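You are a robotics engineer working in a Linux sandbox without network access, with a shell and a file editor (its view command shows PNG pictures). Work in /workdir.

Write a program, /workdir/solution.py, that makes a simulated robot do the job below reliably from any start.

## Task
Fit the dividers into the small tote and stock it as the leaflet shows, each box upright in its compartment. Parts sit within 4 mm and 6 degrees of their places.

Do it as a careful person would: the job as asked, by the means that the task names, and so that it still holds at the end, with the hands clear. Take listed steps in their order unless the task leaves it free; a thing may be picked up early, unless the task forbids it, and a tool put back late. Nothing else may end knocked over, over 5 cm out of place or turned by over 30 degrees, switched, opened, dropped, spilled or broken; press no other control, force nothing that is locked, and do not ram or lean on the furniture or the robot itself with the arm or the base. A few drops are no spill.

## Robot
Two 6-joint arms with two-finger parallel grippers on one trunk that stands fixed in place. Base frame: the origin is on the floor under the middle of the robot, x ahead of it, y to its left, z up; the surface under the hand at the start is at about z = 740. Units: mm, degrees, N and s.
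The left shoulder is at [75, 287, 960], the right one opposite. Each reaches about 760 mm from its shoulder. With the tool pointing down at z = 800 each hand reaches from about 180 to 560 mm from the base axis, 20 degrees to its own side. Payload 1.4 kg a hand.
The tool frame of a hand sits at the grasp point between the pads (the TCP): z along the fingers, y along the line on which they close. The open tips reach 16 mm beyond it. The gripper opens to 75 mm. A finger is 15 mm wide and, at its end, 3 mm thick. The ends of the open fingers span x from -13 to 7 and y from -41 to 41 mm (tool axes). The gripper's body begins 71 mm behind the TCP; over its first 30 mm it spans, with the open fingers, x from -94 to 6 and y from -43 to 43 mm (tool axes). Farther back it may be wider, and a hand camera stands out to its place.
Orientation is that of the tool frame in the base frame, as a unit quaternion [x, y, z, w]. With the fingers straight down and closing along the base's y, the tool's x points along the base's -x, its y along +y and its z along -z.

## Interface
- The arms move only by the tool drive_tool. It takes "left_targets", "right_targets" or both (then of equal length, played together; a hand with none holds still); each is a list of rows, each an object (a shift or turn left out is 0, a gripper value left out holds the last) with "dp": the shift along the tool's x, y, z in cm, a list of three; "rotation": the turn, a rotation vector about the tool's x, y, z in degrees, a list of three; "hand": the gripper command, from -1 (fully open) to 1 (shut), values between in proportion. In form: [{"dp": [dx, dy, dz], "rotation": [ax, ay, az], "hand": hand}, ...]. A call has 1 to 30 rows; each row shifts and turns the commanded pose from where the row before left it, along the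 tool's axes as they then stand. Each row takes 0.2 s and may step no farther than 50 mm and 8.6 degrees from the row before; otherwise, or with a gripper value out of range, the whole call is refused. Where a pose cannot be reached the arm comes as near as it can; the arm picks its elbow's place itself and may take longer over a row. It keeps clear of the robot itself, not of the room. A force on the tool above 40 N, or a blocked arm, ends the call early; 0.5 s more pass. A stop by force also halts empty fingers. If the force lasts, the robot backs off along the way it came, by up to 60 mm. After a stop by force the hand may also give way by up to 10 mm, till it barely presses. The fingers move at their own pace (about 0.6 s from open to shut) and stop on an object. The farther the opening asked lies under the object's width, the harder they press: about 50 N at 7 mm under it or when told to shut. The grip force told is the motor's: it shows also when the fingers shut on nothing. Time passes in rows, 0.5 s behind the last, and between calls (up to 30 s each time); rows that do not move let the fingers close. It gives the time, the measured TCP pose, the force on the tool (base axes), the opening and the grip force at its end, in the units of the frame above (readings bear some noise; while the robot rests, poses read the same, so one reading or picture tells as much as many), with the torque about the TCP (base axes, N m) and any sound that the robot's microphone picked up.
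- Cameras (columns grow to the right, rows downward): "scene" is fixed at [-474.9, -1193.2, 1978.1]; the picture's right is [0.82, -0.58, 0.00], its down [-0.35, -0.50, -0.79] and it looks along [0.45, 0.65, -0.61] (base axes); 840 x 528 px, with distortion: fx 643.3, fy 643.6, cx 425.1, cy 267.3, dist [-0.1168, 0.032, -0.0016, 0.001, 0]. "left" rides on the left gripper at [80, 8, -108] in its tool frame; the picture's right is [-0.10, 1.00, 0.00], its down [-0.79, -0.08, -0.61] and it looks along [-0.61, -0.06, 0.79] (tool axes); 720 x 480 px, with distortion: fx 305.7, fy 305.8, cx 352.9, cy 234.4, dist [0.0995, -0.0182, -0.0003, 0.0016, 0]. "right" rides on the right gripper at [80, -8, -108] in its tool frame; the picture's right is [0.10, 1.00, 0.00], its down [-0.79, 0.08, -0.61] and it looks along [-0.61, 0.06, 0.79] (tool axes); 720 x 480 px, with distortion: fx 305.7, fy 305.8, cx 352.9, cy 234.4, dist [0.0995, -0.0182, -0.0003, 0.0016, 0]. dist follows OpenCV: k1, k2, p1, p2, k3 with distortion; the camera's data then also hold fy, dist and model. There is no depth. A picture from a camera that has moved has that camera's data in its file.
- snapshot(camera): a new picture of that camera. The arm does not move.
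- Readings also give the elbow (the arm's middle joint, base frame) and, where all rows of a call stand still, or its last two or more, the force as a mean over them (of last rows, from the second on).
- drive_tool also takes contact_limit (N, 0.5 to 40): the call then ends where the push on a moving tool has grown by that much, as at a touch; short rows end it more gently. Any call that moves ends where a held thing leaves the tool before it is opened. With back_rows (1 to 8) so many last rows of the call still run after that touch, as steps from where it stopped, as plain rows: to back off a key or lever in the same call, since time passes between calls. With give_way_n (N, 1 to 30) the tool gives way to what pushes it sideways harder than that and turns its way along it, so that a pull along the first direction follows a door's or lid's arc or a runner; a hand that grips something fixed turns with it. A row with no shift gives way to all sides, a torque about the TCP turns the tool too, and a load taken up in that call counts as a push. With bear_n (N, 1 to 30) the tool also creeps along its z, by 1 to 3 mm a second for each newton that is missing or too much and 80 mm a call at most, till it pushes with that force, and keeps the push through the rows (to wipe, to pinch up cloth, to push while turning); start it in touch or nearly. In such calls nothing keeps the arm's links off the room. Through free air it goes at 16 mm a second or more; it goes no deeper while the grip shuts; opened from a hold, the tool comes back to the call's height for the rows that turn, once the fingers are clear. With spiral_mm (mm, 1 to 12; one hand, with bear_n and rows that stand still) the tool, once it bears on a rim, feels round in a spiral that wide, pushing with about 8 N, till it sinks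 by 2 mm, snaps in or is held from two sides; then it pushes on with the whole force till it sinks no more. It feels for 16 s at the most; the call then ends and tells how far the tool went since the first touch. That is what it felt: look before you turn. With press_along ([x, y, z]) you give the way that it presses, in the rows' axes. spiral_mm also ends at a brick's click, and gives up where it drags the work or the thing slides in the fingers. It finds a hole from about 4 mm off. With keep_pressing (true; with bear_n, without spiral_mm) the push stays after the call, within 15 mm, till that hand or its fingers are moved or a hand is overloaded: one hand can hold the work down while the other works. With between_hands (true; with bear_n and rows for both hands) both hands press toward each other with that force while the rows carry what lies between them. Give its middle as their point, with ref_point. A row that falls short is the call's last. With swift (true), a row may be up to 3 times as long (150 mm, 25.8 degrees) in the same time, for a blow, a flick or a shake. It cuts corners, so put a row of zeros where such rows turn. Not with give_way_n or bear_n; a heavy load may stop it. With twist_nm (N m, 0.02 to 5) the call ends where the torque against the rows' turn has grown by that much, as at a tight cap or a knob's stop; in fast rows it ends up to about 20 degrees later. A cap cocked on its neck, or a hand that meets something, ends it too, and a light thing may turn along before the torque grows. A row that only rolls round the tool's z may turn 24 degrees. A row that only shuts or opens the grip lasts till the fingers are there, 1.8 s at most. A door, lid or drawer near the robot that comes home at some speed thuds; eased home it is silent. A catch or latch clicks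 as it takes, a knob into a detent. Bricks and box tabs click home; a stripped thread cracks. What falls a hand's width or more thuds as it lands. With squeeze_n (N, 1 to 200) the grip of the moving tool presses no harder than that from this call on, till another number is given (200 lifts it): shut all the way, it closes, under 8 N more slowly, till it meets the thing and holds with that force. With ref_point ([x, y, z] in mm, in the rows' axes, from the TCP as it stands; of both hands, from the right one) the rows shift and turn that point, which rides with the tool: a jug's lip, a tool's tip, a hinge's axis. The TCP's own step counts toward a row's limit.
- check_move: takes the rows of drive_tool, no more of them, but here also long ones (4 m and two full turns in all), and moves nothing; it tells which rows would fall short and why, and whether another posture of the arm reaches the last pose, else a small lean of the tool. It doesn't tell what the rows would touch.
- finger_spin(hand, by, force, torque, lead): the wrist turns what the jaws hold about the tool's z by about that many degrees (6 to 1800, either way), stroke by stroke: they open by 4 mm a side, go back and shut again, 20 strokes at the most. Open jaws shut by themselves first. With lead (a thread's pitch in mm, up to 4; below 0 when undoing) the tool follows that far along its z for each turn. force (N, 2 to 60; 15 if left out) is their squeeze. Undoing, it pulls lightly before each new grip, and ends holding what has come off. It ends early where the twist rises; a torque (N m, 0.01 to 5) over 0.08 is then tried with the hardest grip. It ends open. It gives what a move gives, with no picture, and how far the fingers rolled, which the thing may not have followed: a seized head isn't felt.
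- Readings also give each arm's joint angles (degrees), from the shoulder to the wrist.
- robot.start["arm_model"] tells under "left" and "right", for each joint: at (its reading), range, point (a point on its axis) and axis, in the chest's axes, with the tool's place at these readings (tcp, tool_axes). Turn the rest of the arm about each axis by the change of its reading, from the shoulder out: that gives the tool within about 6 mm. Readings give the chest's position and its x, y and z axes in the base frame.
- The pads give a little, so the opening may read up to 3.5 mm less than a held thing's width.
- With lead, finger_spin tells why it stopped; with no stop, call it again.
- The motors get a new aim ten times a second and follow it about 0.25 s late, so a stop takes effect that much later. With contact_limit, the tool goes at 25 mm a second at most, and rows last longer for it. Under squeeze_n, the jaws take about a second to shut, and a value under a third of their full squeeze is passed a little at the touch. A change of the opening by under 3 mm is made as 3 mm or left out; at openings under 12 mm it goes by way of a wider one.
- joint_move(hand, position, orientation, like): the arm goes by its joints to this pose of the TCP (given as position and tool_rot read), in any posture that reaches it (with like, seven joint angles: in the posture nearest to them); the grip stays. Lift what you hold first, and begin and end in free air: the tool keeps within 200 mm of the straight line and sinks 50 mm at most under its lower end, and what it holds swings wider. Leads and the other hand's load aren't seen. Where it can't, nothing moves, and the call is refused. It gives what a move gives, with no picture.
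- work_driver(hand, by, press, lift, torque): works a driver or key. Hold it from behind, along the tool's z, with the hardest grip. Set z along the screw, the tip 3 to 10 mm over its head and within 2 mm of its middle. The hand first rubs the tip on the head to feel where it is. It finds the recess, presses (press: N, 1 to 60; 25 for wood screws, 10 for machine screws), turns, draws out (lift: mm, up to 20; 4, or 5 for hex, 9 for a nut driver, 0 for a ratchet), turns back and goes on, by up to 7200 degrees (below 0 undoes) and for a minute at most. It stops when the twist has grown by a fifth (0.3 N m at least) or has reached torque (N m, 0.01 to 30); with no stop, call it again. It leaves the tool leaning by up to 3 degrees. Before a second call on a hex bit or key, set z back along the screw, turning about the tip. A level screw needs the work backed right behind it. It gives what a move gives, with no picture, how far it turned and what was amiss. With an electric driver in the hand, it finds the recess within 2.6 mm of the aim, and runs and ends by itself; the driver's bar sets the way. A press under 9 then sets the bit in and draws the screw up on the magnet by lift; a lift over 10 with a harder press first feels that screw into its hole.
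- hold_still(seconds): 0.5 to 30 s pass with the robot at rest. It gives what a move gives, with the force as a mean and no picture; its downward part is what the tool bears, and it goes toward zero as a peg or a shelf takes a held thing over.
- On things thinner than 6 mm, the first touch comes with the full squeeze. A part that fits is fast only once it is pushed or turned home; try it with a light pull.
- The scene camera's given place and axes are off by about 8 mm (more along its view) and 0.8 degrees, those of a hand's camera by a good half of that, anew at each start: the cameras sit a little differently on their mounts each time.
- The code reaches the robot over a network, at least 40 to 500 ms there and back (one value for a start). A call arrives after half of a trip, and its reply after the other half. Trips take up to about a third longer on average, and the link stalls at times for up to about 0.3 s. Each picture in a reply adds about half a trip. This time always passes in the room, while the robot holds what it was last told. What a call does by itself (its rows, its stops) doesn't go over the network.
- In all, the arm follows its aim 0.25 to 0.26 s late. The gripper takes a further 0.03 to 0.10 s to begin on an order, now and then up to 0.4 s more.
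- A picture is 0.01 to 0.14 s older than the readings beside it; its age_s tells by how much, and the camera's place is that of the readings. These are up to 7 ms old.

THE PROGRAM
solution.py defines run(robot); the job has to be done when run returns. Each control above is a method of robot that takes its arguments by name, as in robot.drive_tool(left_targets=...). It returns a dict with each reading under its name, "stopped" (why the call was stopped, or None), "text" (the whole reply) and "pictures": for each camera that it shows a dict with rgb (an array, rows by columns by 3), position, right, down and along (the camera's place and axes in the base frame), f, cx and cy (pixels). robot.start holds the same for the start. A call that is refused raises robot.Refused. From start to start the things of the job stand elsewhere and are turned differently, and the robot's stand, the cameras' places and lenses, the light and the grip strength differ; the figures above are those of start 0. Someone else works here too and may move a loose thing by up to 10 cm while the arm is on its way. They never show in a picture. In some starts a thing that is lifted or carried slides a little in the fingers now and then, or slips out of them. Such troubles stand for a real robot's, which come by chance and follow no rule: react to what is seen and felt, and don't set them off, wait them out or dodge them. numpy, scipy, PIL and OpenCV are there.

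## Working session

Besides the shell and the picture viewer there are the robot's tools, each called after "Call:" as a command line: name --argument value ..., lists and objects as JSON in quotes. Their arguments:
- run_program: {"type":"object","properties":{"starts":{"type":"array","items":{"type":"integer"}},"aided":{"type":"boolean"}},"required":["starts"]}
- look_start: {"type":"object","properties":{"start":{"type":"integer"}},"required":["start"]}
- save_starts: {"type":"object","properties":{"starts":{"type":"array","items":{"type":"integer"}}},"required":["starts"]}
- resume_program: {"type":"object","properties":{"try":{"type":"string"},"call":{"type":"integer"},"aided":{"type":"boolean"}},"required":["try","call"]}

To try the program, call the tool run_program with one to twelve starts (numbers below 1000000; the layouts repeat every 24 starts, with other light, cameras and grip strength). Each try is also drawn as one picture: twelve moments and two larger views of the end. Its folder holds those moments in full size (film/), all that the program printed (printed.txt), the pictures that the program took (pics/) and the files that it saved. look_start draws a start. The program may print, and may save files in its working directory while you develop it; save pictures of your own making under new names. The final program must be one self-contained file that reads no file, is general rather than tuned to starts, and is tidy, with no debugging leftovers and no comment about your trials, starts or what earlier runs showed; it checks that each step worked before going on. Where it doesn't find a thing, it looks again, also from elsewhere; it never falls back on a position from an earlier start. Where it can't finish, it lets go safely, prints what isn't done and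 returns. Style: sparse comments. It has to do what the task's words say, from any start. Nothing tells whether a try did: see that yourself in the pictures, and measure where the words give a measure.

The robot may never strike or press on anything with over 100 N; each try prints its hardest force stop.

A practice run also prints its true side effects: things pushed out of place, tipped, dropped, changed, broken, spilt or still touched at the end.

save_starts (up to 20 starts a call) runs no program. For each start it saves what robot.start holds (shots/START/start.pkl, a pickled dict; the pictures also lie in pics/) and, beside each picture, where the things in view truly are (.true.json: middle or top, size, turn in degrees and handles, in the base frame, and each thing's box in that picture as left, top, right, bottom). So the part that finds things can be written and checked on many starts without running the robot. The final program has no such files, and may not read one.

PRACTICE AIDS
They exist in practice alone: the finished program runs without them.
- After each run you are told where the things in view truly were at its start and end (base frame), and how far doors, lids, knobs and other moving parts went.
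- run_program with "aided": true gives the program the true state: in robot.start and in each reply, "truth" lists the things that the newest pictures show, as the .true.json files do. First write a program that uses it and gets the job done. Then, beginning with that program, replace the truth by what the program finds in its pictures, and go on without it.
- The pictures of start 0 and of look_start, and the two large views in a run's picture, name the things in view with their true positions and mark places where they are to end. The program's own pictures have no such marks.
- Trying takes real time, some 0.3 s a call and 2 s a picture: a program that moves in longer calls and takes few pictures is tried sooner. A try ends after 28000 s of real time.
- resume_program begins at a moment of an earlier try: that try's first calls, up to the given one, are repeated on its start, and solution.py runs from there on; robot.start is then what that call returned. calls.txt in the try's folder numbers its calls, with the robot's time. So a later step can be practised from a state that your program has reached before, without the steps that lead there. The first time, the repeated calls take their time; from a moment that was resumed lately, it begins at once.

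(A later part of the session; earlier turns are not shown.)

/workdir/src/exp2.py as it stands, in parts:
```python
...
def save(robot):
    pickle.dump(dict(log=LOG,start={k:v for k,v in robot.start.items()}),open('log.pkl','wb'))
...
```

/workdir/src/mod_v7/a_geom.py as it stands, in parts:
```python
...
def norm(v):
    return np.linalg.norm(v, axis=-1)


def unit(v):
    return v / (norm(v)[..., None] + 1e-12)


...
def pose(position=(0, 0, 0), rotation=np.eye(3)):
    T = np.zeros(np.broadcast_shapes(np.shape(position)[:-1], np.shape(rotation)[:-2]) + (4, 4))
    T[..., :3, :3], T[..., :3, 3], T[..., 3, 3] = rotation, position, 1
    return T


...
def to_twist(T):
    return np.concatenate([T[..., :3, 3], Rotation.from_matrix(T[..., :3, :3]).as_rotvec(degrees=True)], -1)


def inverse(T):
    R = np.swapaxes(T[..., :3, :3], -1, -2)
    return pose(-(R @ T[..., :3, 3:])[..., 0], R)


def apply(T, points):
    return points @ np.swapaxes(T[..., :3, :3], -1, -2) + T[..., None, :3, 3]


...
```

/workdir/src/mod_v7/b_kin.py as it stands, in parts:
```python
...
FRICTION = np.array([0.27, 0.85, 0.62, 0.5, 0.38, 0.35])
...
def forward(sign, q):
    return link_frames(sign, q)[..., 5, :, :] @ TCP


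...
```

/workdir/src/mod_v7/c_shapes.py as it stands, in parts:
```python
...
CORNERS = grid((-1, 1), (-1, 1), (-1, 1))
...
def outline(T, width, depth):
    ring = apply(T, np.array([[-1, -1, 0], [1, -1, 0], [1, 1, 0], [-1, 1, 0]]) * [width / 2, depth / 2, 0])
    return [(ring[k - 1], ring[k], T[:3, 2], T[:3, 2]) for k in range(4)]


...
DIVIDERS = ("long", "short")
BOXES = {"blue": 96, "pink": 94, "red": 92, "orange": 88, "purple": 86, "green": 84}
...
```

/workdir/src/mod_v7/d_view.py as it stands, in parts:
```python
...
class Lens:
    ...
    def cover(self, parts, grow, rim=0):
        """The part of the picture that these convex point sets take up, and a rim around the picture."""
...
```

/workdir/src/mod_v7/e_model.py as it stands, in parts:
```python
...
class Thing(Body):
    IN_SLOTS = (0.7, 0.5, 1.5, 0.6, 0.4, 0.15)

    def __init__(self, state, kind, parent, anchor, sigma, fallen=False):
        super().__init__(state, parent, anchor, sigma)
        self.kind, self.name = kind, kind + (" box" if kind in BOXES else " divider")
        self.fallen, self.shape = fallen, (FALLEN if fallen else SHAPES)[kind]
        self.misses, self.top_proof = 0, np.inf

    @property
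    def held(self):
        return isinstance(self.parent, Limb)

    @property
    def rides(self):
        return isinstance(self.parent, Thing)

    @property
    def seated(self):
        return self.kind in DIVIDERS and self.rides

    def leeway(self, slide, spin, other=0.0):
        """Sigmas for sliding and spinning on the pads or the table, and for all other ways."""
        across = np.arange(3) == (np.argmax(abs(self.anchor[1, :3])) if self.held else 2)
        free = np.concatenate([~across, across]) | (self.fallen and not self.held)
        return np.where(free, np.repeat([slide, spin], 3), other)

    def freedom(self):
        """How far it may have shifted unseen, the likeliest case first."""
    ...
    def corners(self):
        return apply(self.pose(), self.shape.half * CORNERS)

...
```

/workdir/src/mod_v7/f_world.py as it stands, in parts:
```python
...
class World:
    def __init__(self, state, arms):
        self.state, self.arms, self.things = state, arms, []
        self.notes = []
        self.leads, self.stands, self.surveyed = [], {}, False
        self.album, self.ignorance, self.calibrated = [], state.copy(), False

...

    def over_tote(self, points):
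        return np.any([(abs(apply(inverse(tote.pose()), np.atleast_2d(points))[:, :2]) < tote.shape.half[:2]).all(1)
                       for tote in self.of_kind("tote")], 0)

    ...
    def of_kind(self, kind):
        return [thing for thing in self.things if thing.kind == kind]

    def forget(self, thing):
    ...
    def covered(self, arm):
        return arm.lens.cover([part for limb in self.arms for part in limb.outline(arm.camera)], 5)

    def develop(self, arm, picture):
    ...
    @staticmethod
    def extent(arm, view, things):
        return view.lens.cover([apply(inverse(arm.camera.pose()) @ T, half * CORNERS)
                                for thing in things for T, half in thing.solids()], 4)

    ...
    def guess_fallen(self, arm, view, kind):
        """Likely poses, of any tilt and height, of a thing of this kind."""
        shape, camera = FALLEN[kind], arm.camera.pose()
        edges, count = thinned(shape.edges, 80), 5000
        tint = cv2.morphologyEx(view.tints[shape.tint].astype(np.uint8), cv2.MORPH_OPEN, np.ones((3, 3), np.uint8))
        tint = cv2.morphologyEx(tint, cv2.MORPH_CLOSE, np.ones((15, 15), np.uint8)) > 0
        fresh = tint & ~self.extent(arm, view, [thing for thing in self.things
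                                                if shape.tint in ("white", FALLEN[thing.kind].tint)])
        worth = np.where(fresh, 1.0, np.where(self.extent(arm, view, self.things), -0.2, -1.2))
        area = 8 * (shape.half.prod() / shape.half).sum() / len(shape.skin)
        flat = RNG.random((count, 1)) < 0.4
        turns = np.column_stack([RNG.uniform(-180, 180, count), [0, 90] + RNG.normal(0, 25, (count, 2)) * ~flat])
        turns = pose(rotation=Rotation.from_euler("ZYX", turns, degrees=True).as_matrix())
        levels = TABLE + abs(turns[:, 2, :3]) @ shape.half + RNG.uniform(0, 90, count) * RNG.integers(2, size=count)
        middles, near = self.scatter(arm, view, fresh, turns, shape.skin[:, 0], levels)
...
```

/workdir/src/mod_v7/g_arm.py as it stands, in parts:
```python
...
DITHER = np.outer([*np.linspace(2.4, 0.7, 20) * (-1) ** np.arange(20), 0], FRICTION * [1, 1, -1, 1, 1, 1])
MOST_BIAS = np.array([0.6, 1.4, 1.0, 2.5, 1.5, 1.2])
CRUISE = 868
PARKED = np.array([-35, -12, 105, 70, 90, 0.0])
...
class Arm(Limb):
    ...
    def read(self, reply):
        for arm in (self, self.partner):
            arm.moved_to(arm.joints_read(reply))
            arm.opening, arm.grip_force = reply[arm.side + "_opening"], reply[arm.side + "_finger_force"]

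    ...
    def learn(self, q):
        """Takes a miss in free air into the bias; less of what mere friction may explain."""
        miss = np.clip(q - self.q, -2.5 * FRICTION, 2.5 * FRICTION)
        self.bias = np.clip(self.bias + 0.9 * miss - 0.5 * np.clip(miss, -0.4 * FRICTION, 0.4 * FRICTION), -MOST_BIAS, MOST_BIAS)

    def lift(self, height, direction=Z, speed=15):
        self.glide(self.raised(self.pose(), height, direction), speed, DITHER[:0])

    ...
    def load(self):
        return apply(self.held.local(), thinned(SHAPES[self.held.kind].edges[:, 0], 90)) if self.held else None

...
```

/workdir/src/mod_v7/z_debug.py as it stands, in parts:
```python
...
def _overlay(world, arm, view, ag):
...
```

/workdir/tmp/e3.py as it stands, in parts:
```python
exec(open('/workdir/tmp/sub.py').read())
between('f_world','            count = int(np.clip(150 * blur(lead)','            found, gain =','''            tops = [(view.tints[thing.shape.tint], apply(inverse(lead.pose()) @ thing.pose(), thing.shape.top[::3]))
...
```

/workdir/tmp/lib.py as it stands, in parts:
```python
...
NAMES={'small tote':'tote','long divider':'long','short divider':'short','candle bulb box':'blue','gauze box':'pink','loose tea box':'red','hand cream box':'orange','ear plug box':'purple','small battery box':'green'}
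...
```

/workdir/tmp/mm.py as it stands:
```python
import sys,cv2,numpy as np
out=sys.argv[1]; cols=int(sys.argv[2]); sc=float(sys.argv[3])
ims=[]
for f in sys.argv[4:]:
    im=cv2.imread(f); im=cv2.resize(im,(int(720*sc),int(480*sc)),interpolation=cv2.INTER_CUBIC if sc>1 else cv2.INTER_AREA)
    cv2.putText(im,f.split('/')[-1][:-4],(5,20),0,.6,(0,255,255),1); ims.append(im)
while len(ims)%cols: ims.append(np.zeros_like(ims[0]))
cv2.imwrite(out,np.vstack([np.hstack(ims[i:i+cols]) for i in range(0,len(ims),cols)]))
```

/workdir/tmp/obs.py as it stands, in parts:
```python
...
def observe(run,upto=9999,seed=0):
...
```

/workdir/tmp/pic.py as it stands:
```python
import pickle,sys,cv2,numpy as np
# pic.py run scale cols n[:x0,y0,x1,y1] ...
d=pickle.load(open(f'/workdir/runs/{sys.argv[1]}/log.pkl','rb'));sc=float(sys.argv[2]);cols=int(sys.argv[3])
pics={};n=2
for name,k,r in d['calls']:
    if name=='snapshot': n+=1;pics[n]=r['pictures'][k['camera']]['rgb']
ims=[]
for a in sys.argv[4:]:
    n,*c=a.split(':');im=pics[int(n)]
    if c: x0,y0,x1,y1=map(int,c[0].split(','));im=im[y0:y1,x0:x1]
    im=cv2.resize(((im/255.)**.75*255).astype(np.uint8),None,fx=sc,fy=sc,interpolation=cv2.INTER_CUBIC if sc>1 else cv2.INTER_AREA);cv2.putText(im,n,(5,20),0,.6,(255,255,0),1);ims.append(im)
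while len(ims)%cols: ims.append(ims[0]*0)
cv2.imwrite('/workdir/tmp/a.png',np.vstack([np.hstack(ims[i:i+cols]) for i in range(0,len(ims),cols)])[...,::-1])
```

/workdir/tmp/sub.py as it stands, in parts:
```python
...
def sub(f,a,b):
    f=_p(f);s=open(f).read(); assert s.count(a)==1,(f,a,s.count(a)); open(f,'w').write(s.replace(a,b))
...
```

View /workdir/tmp/a.png

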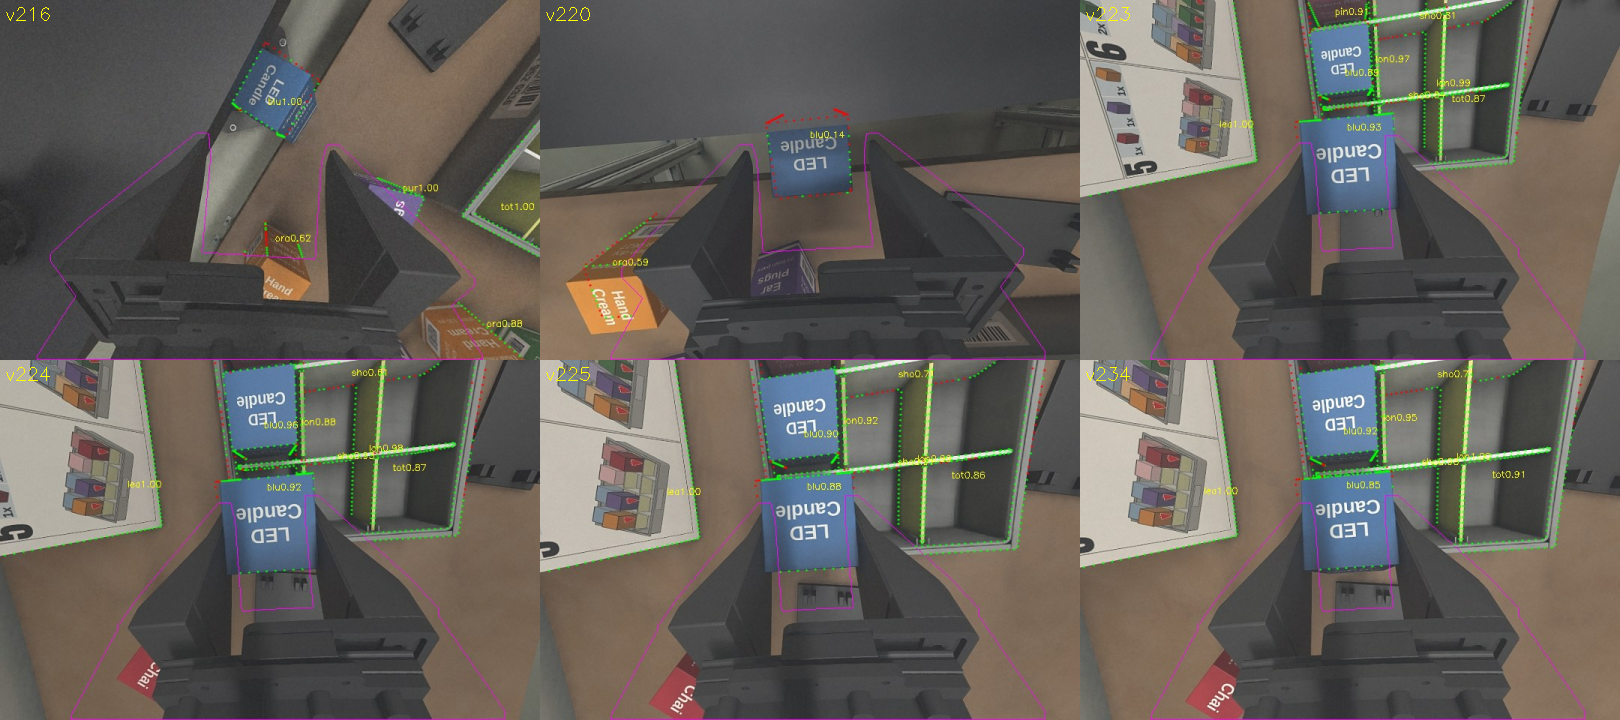

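```bash
cd /workdir && python - <<'EOF'
import pickle
d=pickle.load(open('/workdir/runs/019_start115/log.pkl','rb'));n=2
for name,k,r in d['calls']:
    if name=='snapshot':
        n+=1
        if n in (209,210,213,216,217,219,220,221,222,223,224,225,234,239,240,241):
            print(n,[{k:v for k,v in t.items() if k not in('name','box','size')} for t in r['truth'] if 'candle' in t['name'] or 'tote' in t['name'] and n==224])
EOF
python tmp/pic.py 019_start115 1.6 3 216:240,20,480,240 220:240,100,480,320 224:220,40,460,260
```

```text
209 [{'centre': [201.0, -103.0, 780.0], 'yaw': -90.0, 'tilt': 20, 'foot_top_z': [726.0, 834.0]}, {'centre': [574.0, 96.0, 792.0], 'yaw': 3.0, 'tilt': 0, 'foot_top_z': [744.0, 840.0]}]
210 [{'centre': [201.0, -103.0, 780.0], 'yaw': -90.0, 'tilt': 20, 'foot_top_z': [726.0, 834.0]}, {'centre': [574.0, 96.0, 792.0], 'yaw': 3.0, 'tilt': 0, 'foot_top_z': [744.0, 840.0]}]
213 [{'centre': [201.0, -103.0, 780.0], 'yaw': -90.0, 'tilt': 20, 'foot_top_z': [726.0, 834.0]}, {'centre': [574.0, 96.0, 792.0], 'yaw': 3.0, 'tilt': 0, 'foot_top_z': [744.0, 840.0]}]
216 [{'centre': [201.0, -103.0, 780.0], 'yaw': -90.0, 'tilt': 20, 'foot_top_z': [726.0, 834.0]}, {'centre': [574.0, 96.0, 792.0], 'yaw': 3.0, 'tilt': 0, 'foot_top_z': [744.0, 840.0]}]
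217 [{'centre': [201.0, -103.0, 780.0], 'yaw': -90.0, 'tilt': 20, 'foot_top_z': [726.0, 834.0]}, {'centre': [574.0, 96.0, 792.0], 'yaw': 3.0, 'tilt': 0, 'foot_top_z': [744.0, 840.0]}]
219 [{'centre': [201.0, -103.0, 780.0], 'yaw': -90.0, 'tilt': 20, 'foot_top_z': [726.0, 834.0]}, {'centre': [574.0, 96.0, 792.0], 'yaw': 3.0, 'tilt': 0, 'foot_top_z': [744.0, 840.0]}]
220 [{'centre': [201.0, -103.0, 780.0], 'yaw': -90.0, 'tilt': 20, 'foot_top_z': [726.0, 835.0]}, {'centre': [574.0, 96.0, 792.0], 'yaw': 3.0, 'tilt': 0, 'foot_top_z': [744.0, 840.0]}]
221 [{'centre': [201.0, -103.0, 780.0], 'yaw': -90.0, 'tilt': 20, 'foot_top_z': [726.0, 835.0]}, {'centre': [574.0, 96.0, 792.0], 'yaw': 3.0, 'tilt': 0, 'foot_top_z': [744.0, 840.0]}]
222 [{'centre': [203.0, -106.0, 882.0], 'yaw': -90.0, 'tilt': 20, 'foot_top_z': [828.0, 936.0]}, {'centre': [574.0, 96.0, 792.0], 'yaw': 3.0, 'tilt': 0, 'foot_top_z': [744.0, 840.0]}]
223 [{'centre': [567.0, 180.0, 905.0], 'yaw': 2.0, 'tilt': 16, 'foot_top_z': [850.0, 959.0]}, {'centre': [574.0, 96.0, 792.0], 'yaw': 3.0, 'tilt': 0, 'foot_top_z': [744.0, 840.0]}]
224 [{'centre': [509.0, 55.0, 775.0], 'yaw': -87.0, 'tilt': 0, 'foot_top_z': [740.0, 810.0]}, {'centre': [568.0, 181.0, 867.0], 'yaw': 3.0, 'tilt': 15, 'foot_top_z': [813.0, 920.0]}, {'centre': [574.0, 96.0, 792.0], 'yaw': 3.0, 'tilt': 0, 'foot_top_z': [744.0, 840.0]}]
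225 [{'centre': [567.0, 176.0, 851.0], 'yaw': 3.0, 'tilt': 20, 'foot_top_z': [797.0, 905.0]}, {'centre': [573.0, 96.0, 792.0], 'yaw': 3.0, 'tilt': 0, 'foot_top_z': [744.0, 840.0]}]
234 [{'centre': [566.0, 180.0, 852.0], 'yaw': 3.0, 'tilt': 24, 'foot_top_z': [797.0, 906.0]}, {'centre': [573.0, 96.0, 792.0], 'yaw': 3.0, 'tilt': 0, 'foot_top_z': [744.0, 840.0]}]
239 [{'centre': [322.0, 256.0, 799.0], 'yaw': 170.0, 'tilt': 25, 'foot_top_z': [745.0, 854.0]}, {'centre': [573.0, 96.0, 792.0], 'yaw': 3.0, 'tilt': 0, 'foot_top_z': [744.0, 840.0]}]
240 [{'centre': [320.0, 234.0, 788.0], 'yaw': 170.0, 'tilt': 0, 'foot_top_z': [740.0, 836.0]}, {'centre': [573.0, 96.0, 792.0], 'yaw': 3.0, 'tilt': 0, 'foot_top_z': [744.0, 840.0]}]
241 [{'centre': [320.0, 234.0, 788.0], 'yaw': 170.0, 'tilt': 0, 'foot_top_z': [740.0, 836.0]}, {'centre': [573.0, 96.0, 792.0], 'yaw': 3.0, 'tilt': 0, 'foot_top_z': [744.0, 840.0]}]
```

View /workdir/tmp/a.png

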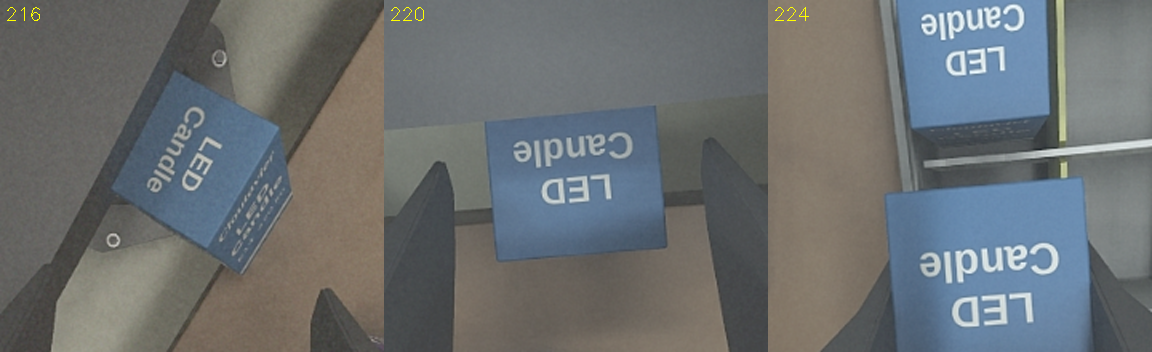

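```bash
cd /workdir && python - <<'EOF'
import pickle,re,numpy as np
d=pickle.load(open('/workdir/runs/019_start115/log.pkl','rb'));n=2;last=None
for name,k,r in d['calls']:
    if name=='snapshot': n+=1
    c=[(t['centre'],t['yaw'],t['tilt']) for t in r.get('truth') or [] if 'candle' in t['name'] and t['centre'][0]<260 and t['centre'][1]<0]
    if c and c!=last: print(n,name,k.get('camera'),c);last=c
for run in (98,104,108,115):
    d=pickle.load(open(f'/workdir/runs/019_start{run}/log.pkl','rb'));log=open(f'/workdir/runs/019_start{run}/log.txt').read()
    downs={int(m) for m in re.findall(r'\[ *(\d+)\] down',log)};n=2;o=[]
    for name,k,r in d['calls']:
        if name=='snapshot':
            n+=1
            if n in downs:
                c=[t for t in r['truth'] if 'box' in t['name'] and t['foot_top_z'][0] not in (740,744)]
                o.append([(t['name'][:4],t['tilt'],t['foot_top_z'][0]) for t in c])
    print(run,o)
EOF
```

```text
148 drive_tool None [([215.0, -103.0, 898.0], -92.0, 1)]
148 joint_move None [([214.0, -104.0, 898.0], -92.0, 1)]
149 drive_tool None [([215.0, -105.0, 860.0], -92.0, 0)]
150 drive_tool None [([215.0, -105.0, 835.0], -92.0, 0)]
151 drive_tool None [([216.0, -105.0, 792.0], -92.0, 1)]
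152 drive_tool None [([216.0, -104.0, 788.0], -92.0, 1)]
152 drive_tool None [([201.0, -103.0, 781.0], -89.0, 20)]
153 drive_tool None [([201.0, -103.0, 781.0], -90.0, 20)]
154 drive_tool None [([201.0, -103.0, 780.0], -90.0, 20)]
221 drive_tool None [([201.0, -102.0, 780.0], -90.0, 20)]
221 drive_tool None [([203.0, -106.0, 882.0], -90.0, 20)]
98 [[('cand', 0, 745.0)], [], [('gauz', 0, 748.0)], [('loos', 2, 747.0)], [('loos', 0, 750.0)], [('cand', 0, 750.0)], [('cand', 0, 749.0)], [('hand', 0, 749.0)], [('loos', 1, 749.0)], [('ear ', 0, 749.0)], [('hand', 0, 745.0)], [('ear ', 1, 748.0)], [], [('smal', 0, 750.0)], [('hand', 0, 749.0)]]
104 [[('gauz', 0, 749.0)], [('loos', 0, 751.0)], [('cand', 1, 751.0)], [('cand', 1, 750.0)], [('gauz', 0, 748.0)], [('hand', 0, 748.0)], [('loos', 0, 748.0)], [('ear ', 2, 748.0)], [('ear ', 1, 745.0)], [('ear ', 1, 747.0)], [('hand', 1, 751.0)], [('ear ', 0, 743.0)], [('smal', 1, 745.0)], [('cand', 1, 749.0)], [('hand', 2, 747.0)], [], [('ear ', 1, 749.0)]]
108 [[('loos', 0, 750.0)], [('loos', 0, 750.0)], [('cand', 0, 748.0)], [('cand', 0, 748.0)], [('gauz', 0, 750.0)], [('hand', 0, 749.0)], [('loos', 0, 749.0)], [('ear ', 0, 748.0)], [('loos', 0, 750.0)], [('ear ', 0, 748.0)], [('smal', 0, 749.0)], [('hand', 0, 750.0)], []]
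115 [[], [('cand', 20, 726.0), ('gauz', 0, 745.0)], [('cand', 20, 726.0), ('loos', 0, 748.0)], [('cand', 20, 726.0)], [('cand', 20, 726.0), ('gauz', 1, 748.0)], [('cand', 20, 726.0), ('cand', 0, 748.0)], [('cand', 25, 745.0)], [('cand', 0, 749.0)], [('cand', 1, 748.0)], [('loos', 0, 747.0)], [('loos', 0, 746.0)], [('loos', 0, 749.0)], [('hand', 0, 748.0)], [('cand', 0, 747.0)], [('ear ', 0, 749.0)], [('cand', 1, 748.0)], [('cand', 1, 748.0)], [('hand', 0, 750.0)], [], [('ear ', 0, 749.0)], [('smal', 0, 749.0)]]
```

```bash
cd /workdir && ls shots/0 shots/0/pics; python - <<'EOF'
import json,glob,numpy as np
for s in range(24):
    th={}
    for f in glob.glob(f'/workdir/shots/{s}/pics/*.true.json'):
        j=json.load(open(f)); j=j if isinstance(j,list) else j.get('things',j)
        for t in j: th[(t['name'],tuple(t['centre']))]=t
    b=np.array([t['centre'] for t in th.values() if 'box' in t['name']])
    o={t['name'] for t in th.values() if 'box' not in t['name']}
    tote=[t for t in th.values() if 'tote' in t['name']][0]
    print(s,len(b),'x',b[:,0].min(),b[:,0].max(),'y',b[:,1].min(),b[:,1].max(),'tote',tote['centre'],tote['yaw'], o if s==0 else '')
EOF
python tmp/mm.py tmp/a.png 3 0.62 shots/19/pics/000_scene.png shots/2/pics/000_scene.png shots/0/pics/000_scene.png shots/9/pics/000_scene.png shots/11/pics/000_scene.png shots/5/pics/000_scene.png
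```

```text
shots/0:
pics
start.pkl

shots/0/pics:
000_left.json
000_left.png
000_left.true.json
000_right.json
000_right.png
000_right.true.json
000_scene.json
000_scene.png
000_scene.true.json
0 10 x 204.0 629.0 y -481.0 449.0 tote [454.0, -41.0, 775.0] 90.0 {'long divider', 'small tote', 'short divider'}
1 10 x 283.0 739.0 y -374.0 318.0 tote [533.0, 65.0, 775.0] -87.0 
2 10 x 285.0 696.0 y -363.0 529.0 tote [528.0, 96.0, 775.0] -95.0 
3 10 x 221.0 566.0 y -584.0 237.0 tote [467.0, -51.0, 775.0] -77.0 
4 10 x 223.0 719.0 y -447.0 392.0 tote [488.0, 36.0, 775.0] -81.0 
5 10 x 244.0 635.0 y -484.0 365.0 tote [455.0, 41.0, 775.0] 94.0 
6 10 x 221.0 591.0 y -527.0 235.0 tote [504.0, -72.0, 775.0] -92.0 
7 10 x 242.0 698.0 y -633.0 277.0 tote [447.0, -132.0, 775.0] -92.0 
8 10 x 316.0 792.0 y -384.0 377.0 tote [575.0, 45.0, 775.0] -78.0 
9 10 x 285.0 683.0 y -601.0 238.0 tote [496.0, -121.0, 775.0] -89.0 
10 10 x 252.0 590.0 y -501.0 331.0 tote [462.0, 46.0, 775.0] -95.0 
11 10 x 318.0 782.0 y -582.0 266.0 tote [515.0, -88.0, 775.0] -81.0 
12 10 x 299.0 691.0 y -563.0 148.0 tote [535.0, -99.0, 775.0] -82.0 
13 10 x 360.0 650.0 y -582.0 268.0 tote [550.0, -47.0, 775.0] -90.0 
14 10 x 284.0 712.0 y -658.0 284.0 tote [495.0, -90.0, 775.0] -85.0 
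15 10 x 244.0 691.0 y -538.0 249.0 tote [438.0, -13.0, 775.0] -90.0 
16 10 x 235.0 610.0 y -460.0 440.0 tote [451.0, 91.0, 775.0] -90.0 
17 10 x 223.0 643.0 y -486.0 464.0 tote [492.0, 22.0, 775.0] 87.0 
18 10 x 287.0 722.0 y -502.0 364.0 tote [501.0, -1.0, 775.0] -92.0 
19 10 x 289.0 766.0 y -492.0 440.0 tote [508.0, 55.0, 775.0] -87.0 
20 10 x 240.0 634.0 y -458.0 353.0 tote [464.0, 103.0, 775.0] -88.0 
21 10 x 249.0 717.0 y -476.0 302.0 tote [455.0, 30.0, 775.0] -90.0 
22 10 x 263.0 653.0 y -444.0 484.0 tote [441.0, -12.0, 775.0] -90.0 
23 10 x 201.0 593.0 y -479.0 427.0 tote [399.0, 20.0, 775.0] 95.0 
```

View /workdir/tmp/a.png

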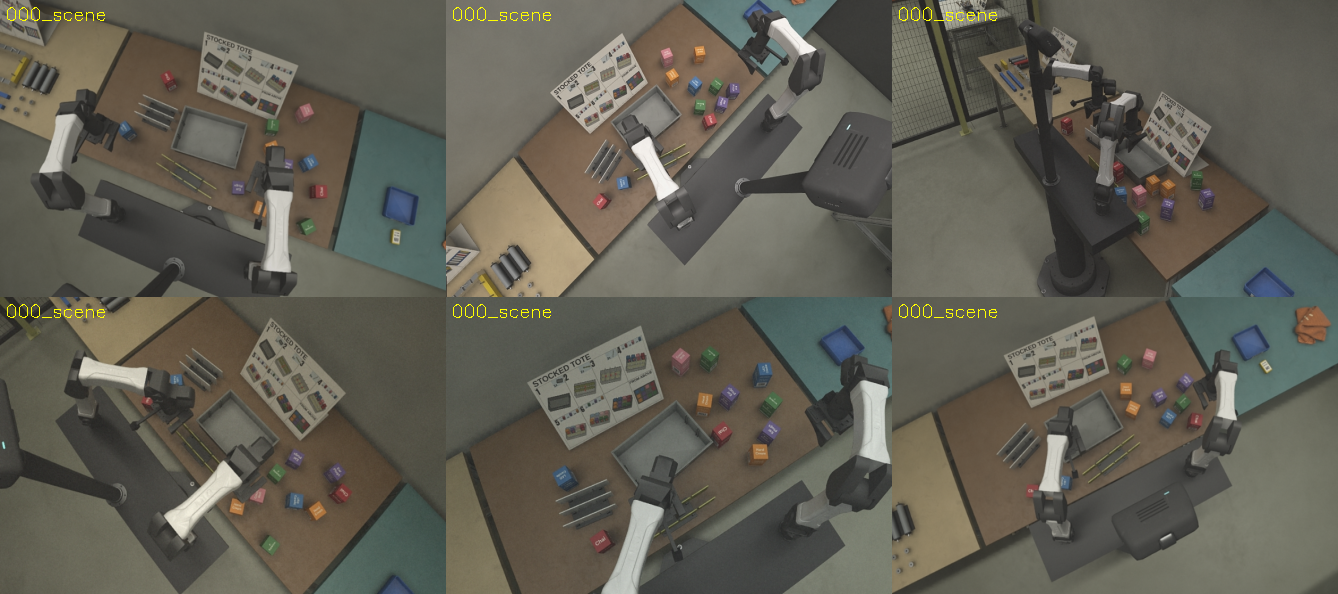

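```bash
cd /workdir && cat tmp/sub.py; cat tmp/obs.py; cat tmp/ob2.py; cat tmp/t5.py; cat build.sh
```

```text
def _p(f): return f if '/' in f else '/workdir/mod/'+f+('' if f.endswith('.py') else '.py')
def sub(f,a,b):
    f=_p(f);s=open(f).read(); assert s.count(a)==1,(f,a,s.count(a)); open(f,'w').write(s.replace(a,b))
def between(f,a,b,new):
    f=_p(f);s=open(f).read(); assert s.count(a)==1,(f,a,s.count(a)); i=s.index(a); j=s.index(b,i); open(f,'w').write(s[:i]+new+s[j:])
"""Passive observer: feeds a recorded run to the present perception code."""
import sys,os,pickle,re,time,types,glob,warnings
os.environ['OMP_NUM_THREADS']='1';os.environ['OPENBLAS_NUM_THREADS']='1'
warnings.simplefilter('ignore')
exec(''.join(open(f).read() for f in sorted(glob.glob(os.environ.get('MOD','/workdir/mod')+'/[a-y]_*.py'))))
exec(open('/workdir/tmp/lib.py').read().split('\n',2)[2])
cv2.setNumThreads(1)
def note(*a): pass
class Fake:
    def __init__(s,start): s.start=start
def observe(run,upto=9999,seed=0):
    global RNG
    RNG=np.random.default_rng(seed)
    d=pickle.load(open(f'/workdir/runs/{run}/log.pkl','rb'));log=open(f'/workdir/runs/{run}/log.txt').read()
    m=re.search(r'\[ *(\d+)\] (MOVE|DRAG)',log);sv=int(m[1]) if m else 9999
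    job=Job(Fake(d['start']));w=job.world;A={a.side:a for a in job.arms};n=0
    def see(arm,pic,truth):
        nonlocal n
        n+=1;w.notes=[];t=time.time();sh=w.see(arm,pic)
        if n==10: w.calibrate()
        if n==sv: w.surveyed=True
        return types.SimpleNamespace(n=n,job=job,w=w,arm=arm,sh=sh,truth=truth or [],pic=pic,dt=time.time()-t,sv=sv)
    for a in job.arms: yield see(a,d['start']['pictures'][a.side],d['start'].get('truth'))
    for name,k,r in d['calls']:
        if n>=upto: return
        if name=='snapshot': yield see(A[k['camera']],r['pictures'][k['camera']],r.get('truth'));continue
        if 'left_joint angles' not in r: continue
        arm=A[k.get('hand') or ('left' if 'left_targets' in k else 'right')];rows=k.get(arm.side+'_targets',[{}]);hand=rows[0].get('hand')
        T0,q0=arm.pose(),arm.q
        if hand is not None and hand<0.99 and arm.held:
            t=arm.held;T=t.pose()
            if t.kind in BOXES and T[2,2]>.9: T=shift(*T[:2,3],TABLE+t.shape.half[2]+4*w.over_tote(T[:3,3]).item())@turn(Z,heading(T))
            elif not w.over_tote(T[:3,3]): T=shift(*T[:2,3],776)@turn(Z,heading(T))
            if job.grips(arm,t): w.set_free(arm,T)
            else: w.lose(t);arm.held=None
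        arm.read(r)
        if hand is not None and hand>=0.99 and w.things:
            t=min([t for t in w.things if t.kind not in('tote','leaflet')],key=lambda t:gap(T0[:3,3],t.solids()))
            if gap(T0[:3,3],t.solids())<12 and job.grips(arm,t): w.take_up(arm,t,inverse(T0)@t.pose())
        elif arm.held:
            t=arm.held
            if not job.grips(arm,t): w.lose(t);arm.held=None
            elif abs(arm.q-q0).max()>9: t.loosen(t.leeway(1.5,1.5,.15))
            elif abs(arm.q-q0).max()>.9:
                t.loosen(t.leeway(.4,.4,.1))
                if t.kind in DIVIDERS and w.of_kind('tote'): w.tote.loosen((.7,.7,0,0,0,.3))
def errors(o):
    """position errors of the things that the picture confirms, relative to the truth"""
    out={}
    for t,s in o.sh.items():
        c=[u for u in o.truth if NAMES.get(u['name'])==t.kind]
        if c: 
            u=min(c,key=lambda u:norm(t.pose()[:3,3]-u['centre']));out[t]=t.pose()[:3,3]-u['centre']
    return out
"""ob2.py run... : observer over whole runs"""
exec(open('/workdir/tmp/obs.py').read())
np.set_printoptions(precision=1,suppress=True,linewidth=220)
for run in sys.argv[1:]:
    f=open(f'/workdir/tmp/ob_{run}.txt','w');t0=time.time();bad=[]
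    for o in observe(run):
        e=errors(o);w=o.w
        print(o.n,o.arm.side[0],' '.join(f'{k.kind[:3]}{"*"*k.held}{v:.2f}'+(str(e[k].round().astype(int).tolist()).replace(' ','') if k in e and norm(e[k])>7 else '') for k,v in o.sh.items()),file=f)
        for k in w.notes:
            if k[0] in('locate','forget') or k[0]=='review' and k[-1] or k[0]=='new' and k[-1]: print('        ',*k,file=f)
        if o.truth: last=o.truth
        f.flush()
    tote=[t for t in last if 'tote' in t['name']][0];T=pose(tote['centre'])@turn(Z,wrap(tote['yaw']-90,180));out=[]
    for t in w.things:
        if t.rides:
            p=t.local()[:3,3];c=[apply(inverse(T),np.array([u['centre']]))[0] for u in last if NAMES.get(u['name'])==t.kind]
            if c: out.append(f"{t.kind[:2]}{(p-min(c,key=lambda u:norm(u-p)))[:2]}")
    print(run,w.ratings,f'{time.time()-t0:.0f}s',*out,flush=True)
exec(open('/workdir/tmp/lib.py').read())
note=lambda *a:None
class R: pass
def setup(s,cls=None):
    r=R();r.start=pickle.load(open(f'/workdir/shots/{s}/start.pkl','rb'));c=(cls or Planner)(r);w=c.world;w.surveyed=True
    th={}
    for f in glob.glob(f'/workdir/shots/{s}/pics/*.true.json'):
        for t in json.load(open(f))['things']: th[(t['name'],tuple(t['centre']))]=t
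    for t in th.values():
        k=NAMES[t['name']];y=wrap(t['yaw']-90,180) if k=='tote' else t['yaw']
        w.things.append(Thing(w.state,k,None,pose(t['centre'])@turn(Z,y),0))
    w.things.append(Thing(w.state,'leaflet',None,shift(w.tote.pose()[0,3]+175,w.tote.pose()[1,3],868),0))
    for k,L in(('long',65),('short',65)):
        D=w.of_kind(k);w.stands[k]=(pose(np.r_[np.mean([d.pose()[:2,3] for d in D],0),751],D[0].pose()[:3,:3]),np.array([L,22*len(D)-8,11.]))
    for a in c.arms: a.q=a.aim=PARKED
    return c
def desc(g):
    z=g[:3,2];p=np.degrees(np.arctan2(z@np.cross(g[:3,1],Z)*-1 if 0 else z[:2]@(-g[:2,0])/max(norm(g[:2,0]),1e-9),-z[2]));sk=wrap(np.degrees(np.arctan2(g[1,1],g[0,1])),90)
    if abs(g[2,1])>.5: return f"E{np.degrees(np.arcsin(abs(z[0]))):.0f}o{abs(g[0,3]):.0f}"
    return f"p{p:.0f}o{norm(g[:2,3]):.0f}"+(f"s{sk:.0f}" if abs(sk)>1 else '')
def execute(c,m,out,slots):
    cost,arm,thing,g,goal,ho=m
    rel=not any(norm(c.place_of(sl)[:3,3]-goal[:3,3])<1 for sl in slots)
    if cost>15 or rel or ho: out.append(f"{thing.kind[:3]}:{arm.side[0]}{desc(g)}c{cost:.0f}{'R' if rel else ''}{'L' if goal[2,2]<.5 else ''}")
    for it in range(3*ho):
        thing.attach(arm,inverse(g),0);arm.held=thing;arm.opening=60 if abs(g[2,1])>.5 else 3;t0=time.time()
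        try: q,g=c.plan_handover(arm,goal)
        except Mishap: out.append('NOHAND');arm.held=None;break
        T=arm.pose(q)@thing.local();arm.held=None;arm=arm.partner;s=c.strain(arm,thing,goal,g[None],80,least=-2).min()
        out.append(f">{arm.side[0]}{desc(g)}c{s:.0f}({time.time()-t0:.0f}s)")
        if s<np.inf: break
    thing.attach(None,goal,0);thing.fallen=goal[2,2]<.5
if __name__=='__main__':
  for s in eval(sys.argv[1]):
    c=setup(s);out=[];t0=time.time()
    for step in STEPS:
        kind=step[0][0]
        if kind in DIVIDERS:
            m=c.plan_drag(kind,step)
            if m.arm:
                D=m.goal@inverse(m.thing.pose());P,h=c.world.stands[kind];c.world.stands[kind]=(D@P,h)
                for d in c.world.of_kind(kind): d.anchor=D@d.anchor
                out.append(f"DRAG{kind[0]}:{m.arm.side[0]}{desc(m.grasp)}c{m.cost:.0f}{((D@P)[:2,3]-P[:2,3]).round()}{heading(D):.0f}")
        for it in range(9):
            slots=[sl for sl in step if not c.occupant(sl)]
            if sum(k=='green' for k,_ in slots)==1 and len(slots)==1 or not slots: break
            m=c.plan(slots)
            if not m.arm:
                out.append('FAIL'+str([(k,l[:2,3].round().tolist()) for k,l in slots]))
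                for k,l in slots:
                    f=[t for t in c.loose() if t.kind==k]
                    if f: out.append(str(f[0].pose()[:2,3].round()));f[0].anchor=c.world.tote.pose()@l
                break
            execute(c,m,out,slots)
        else: out.append('LOOP')
    print(s,round(time.time()-t0),*out,flush=True)
#!/bin/bash
cd /workdir; cat mod/[a-y]_*.py $1 mod/z_debug.py > solution.py; python -c "import ast;ast.parse(open('solution.py').read())"; wc -l solution.py
```

```bash
cd /workdir && cat > tmp/p1.py <<'EOF'
exec(open('/workdir/tmp/sub.py').read())
sub('f_world','''        return arm.lens.cover([part for limb in self.arms for part in limb.outline(arm.camera)], 5)
''','''        """The part of a picture that the arms hide; the fingers hide nothing of a box between them."""
        parts = arm.outline(arm.camera) + arm.partner.outline(arm.camera)
        between = self.extent(arm, [arm.held] if arm.held and arm.held.kind in BOXES else [])
        return arm.lens.cover(parts[:2], 5) & ~between | arm.lens.cover(parts[2:], 5)
''')
s=open('/workdir/mod/f_world.py').read()
s=s.replace('self.extent(arm, view, ','self.extent(arm, ').replace('''def extent(arm, view, things):
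        return view.lens.cover([apply(inverse(arm.camera.pose()) @ T, half * CORNERS)
                                for''','''def extent(arm, things):
        return arm.lens.cover([apply(inverse(arm.camera.pose()) @ T, half * CORNERS)
                               for''').replace('''[thing for thing in self.things
                                                if shape.tint in''','''[thing for thing in self.things
                                          if shape.tint in''')
open('/workdir/mod/f_world.py','w').write(s)
EOF
python tmp/p1.py
cat > tmp/ob3.py <<'EOF'
"""held boxes: estimate against truth"""
exec(open('/workdir/tmp/obs.py').read())
np.set_printoptions(precision=2,suppress=True,linewidth=220)
tag=sys.argv[1]
for run in sys.argv[2:]:
    rows=[]
    for o in observe(run):
        t=o.arm.held;w=o.w
        if t and t.kind in BOXES:
            c=[u for u in o.truth if NAMES.get(u['name'])==t.kind];to=[u for u in o.truth if 'tote' in u['name']]
            if not c or not to: continue
            u=min(c,key=lambda u:norm(t.pose()[:3,3]-u['centre']))
            e=(t.pose()[:3,3]-w.tote.pose()[:3,3])-(np.array(u['centre'])-to[0]['centre'])
            R=o.arm.pose()[:3,:3];y=unit(R[:,1]*[1,1,0]);x=np.cross(y,Z);x*=np.sign(x@R[:,0])
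            rows.append([o.n,o.sh.get(t,0),np.degrees(np.arccos(t.pose()[2,2])),u['tilt'],e@x,e@y,e[2],np.degrees(np.arccos(-R[2,2])),t.pose()[2,3]-t.shape.half[2]-744,w.over_tote(t.pose()[:3,3]).item(),*(t.pose()[:3,2]@np.c_[x,y]*57.3)])
            if os.environ.get('PIC') and o.n in eval(os.environ['PIC']):
                exec(open('/workdir/mod/z_debug.py').read().split('def _overlay')[1].split('_see =')[0].join(['def _overlay','']))
                cv2.imwrite(f'/workdir/tmp/o{o.n}.png',_overlay(w,o.arm,w.view,o.sh)[...,::-1])
    np.save(f'/workdir/tmp/ob3_{tag}_{run}.npy',rows)
EOF
(PIC="(161,177,188,208,222,223,224,225,266,291,342,360,383)" python tmp/ob3.py new 019_start115 019_start104 > tmp/o1.txt 2>&1 &) ; MOD=/workdir/src/mod_v7 timeout 570 python tmp/ob3.py old 019_start115; cat tmp/o1.txt
```

```text
(no output)
```

```bash
cd /workdir && (MOD=/workdir/src/mod_v7 python tmp/ob3.py old 019_start104 > tmp/o2.txt 2>&1 &); ls tmp/*.npy; python - <<'EOF'
import numpy as np
np.set_printoptions(precision=1,suppress=True,linewidth=220)
a=np.load('/workdir/tmp/ob3_old_019_start115.npy');b=np.load('/workdir/tmp/ob3_new_019_start115.npy')
B={r[0]:r for r in b}
for r in a:
    if r[0] in B and (r[8]<12 or r[3]>3): s=B[r[0]];print(int(r[0]),'pitch',round(r[7]),'true tilt',r[3],'| old',r[[1,10,11,4,5,6]],'| new',s[[1,10,11,4,5,6]])
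EOF
python tmp/mm.py tmp/a.png 3 0.75 tmp/o161.png tmp/o177.png tmp/o208.png tmp/o223.png tmp/o342.png tmp/o383.png
```

```text
tmp/ob3_old_019_start115.npy
tmp/p1.npyTraceback (most recent call last):
  File "<stdin>", line 3, in <module>
    fid = stack.enter_context(open(os.fspath(file), "rb"))
                              ~~~~^^^^^^^^^^^^^^^^^^^^^^^
FileNotFoundError: [Errno 2] No such file or directory: '/workdir/tmp/ob3_new_019_start115.npy'
[ WARN:0@0.055] global loadsave.cpp:275 findDecoder imread_('tmp/o223.png'): can't open/read file: check file path/integrity
Traceback (most recent call last):
  File "/workdir/tmp/mm.py", line 5, in <module>
    im=cv2.imread(f); im=cv2.resize(im,(int(720*sc),int(480*sc)),interpolation=cv2.INTER_CUBIC if sc>1 else cv2.INTER_AREA)
                         ~~~~~~~~~~^^^^^^^^^^^^^^^^^^^^^^^^^^^^^^^^^^^^^^^^^^^^^^^^^^^^^^^^^^^^^^^^^^^^^^^^^^^^^^^^^^^^^^^^
cv2.error: OpenCV(4.12.0) /io/opencv/modules/imgproc/src/resize.cpp:4208: error: (-215:Assertion failed) !ssize.empty() in function 'resize'
```

View /workdir/tmp/a.png

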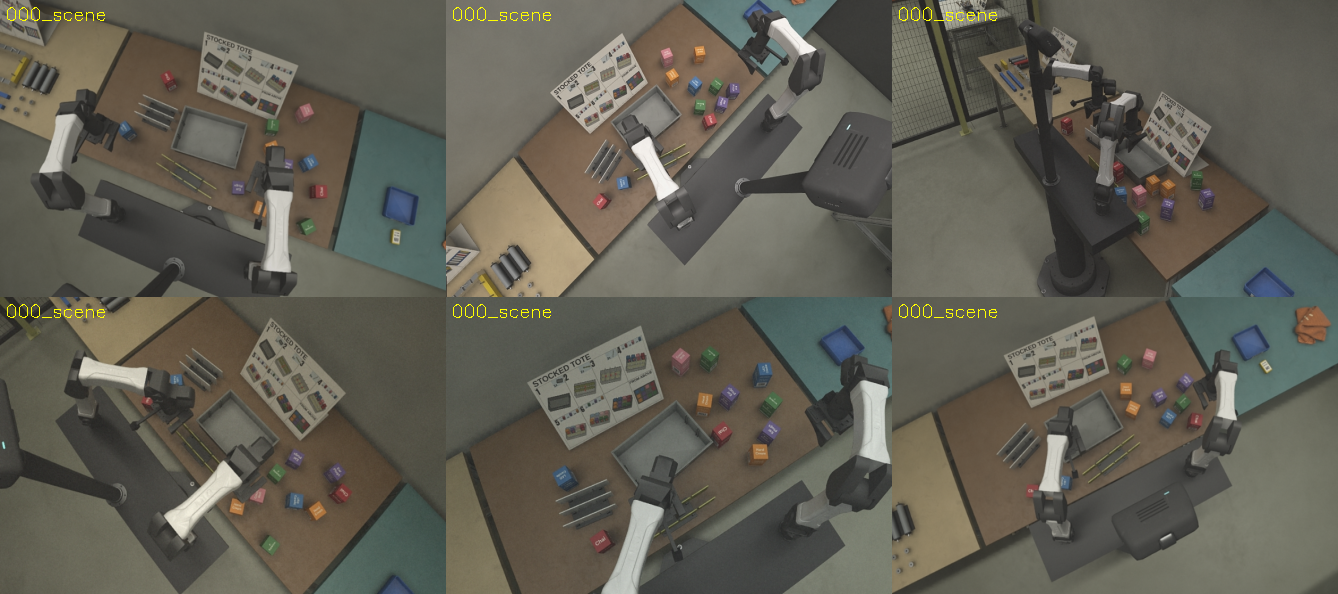

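```bash
cd /workdir && cat > tmp/p2.py <<'EOF'
exec(open('/workdir/tmp/sub.py').read())
# bias limited by what it does to the tool
sub('g_arm','MOST_BIAS = np.array([0.6, 1.4, 1.0, 2.5, 1.5, 1.2])\n','')
between('g_arm','        miss = np.clip(q - self.q, -2.5','\n    def lift','''        def limited(change, most):
            twist = to_twist(inverse(forward(self.sign, q)) @ forward(self.sign, q + change))
            return change * most / max(norm(twist[:3]), 6 * norm(twist[3:]), most)

        miss = limited(q - self.q, 18)
        self.bias = limited(self.bias + 0.9 * miss - 0.45 * np.clip(miss, -0.4 * FRICTION, 0.4 * FRICTION), 35)
''')
# spots on the table
sub('f_world','''        self.leads, self.stands, self.surveyed = [], {}, False
''','''        self.leads, self.stands, self.ground = [], {}, None
''')
sub('f_world','''    def over_tote(self, points):''','''    @property
    def surveyed(self):
        return self.ground is not None

    def note_ground(self):
        """The table reaches at least as far as the things that stood on it at first."""
        if not self.surveyed:
            feet = [thing.pose()[:1, 3:].T @ np.zeros((1, 3)) + thing.pose()[:3, 3] if thing.kind in DIVIDERS else thing.corners()
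                    for thing in self.things]
            self.ground = cv2.convexHull(np.vstack([np.zeros((0, 3)), *feet])[:, :2].astype(np.float32))

    def over_tote(self, points):''')
EOF
echo skip; grep -n "surveyed" mod/*.py tmp/obs.py tmp/t5.py | cut -c1-150
```

```text
skip
mod/f_world.py:32:        self.leads, self.stands, self.surveyed = [], {}, False
mod/f_world.py:119:        for kind in self.missing() * self.surveyed:
mod/f_world.py:175:            for thing in self.things * (not self.surveyed):
mod/f_world.py:452:                inside = self.surveyed and kind in (*BOXES, *DIVIDERS) and self.over_tote(T[:3, 3])
mod/f_world.py:484:        if self.surveyed and len(thing.shape.marks):
mod/h_job.py:18:        if not self.world.surveyed:
mod/h_job.py:127:        self.world.surveyed = True
mod/j_do.py:394:        if self.world.missing() or not self.world.surveyed:
tmp/obs.py:21:        if n==sv: w.surveyed=True
tmp/t5.py:5:    r=R();r.start=pickle.load(open(f'/workdir/shots/{s}/start.pkl','rb'));c=(cls or Planner)(r);w=c.world;w.surveyed=True
```

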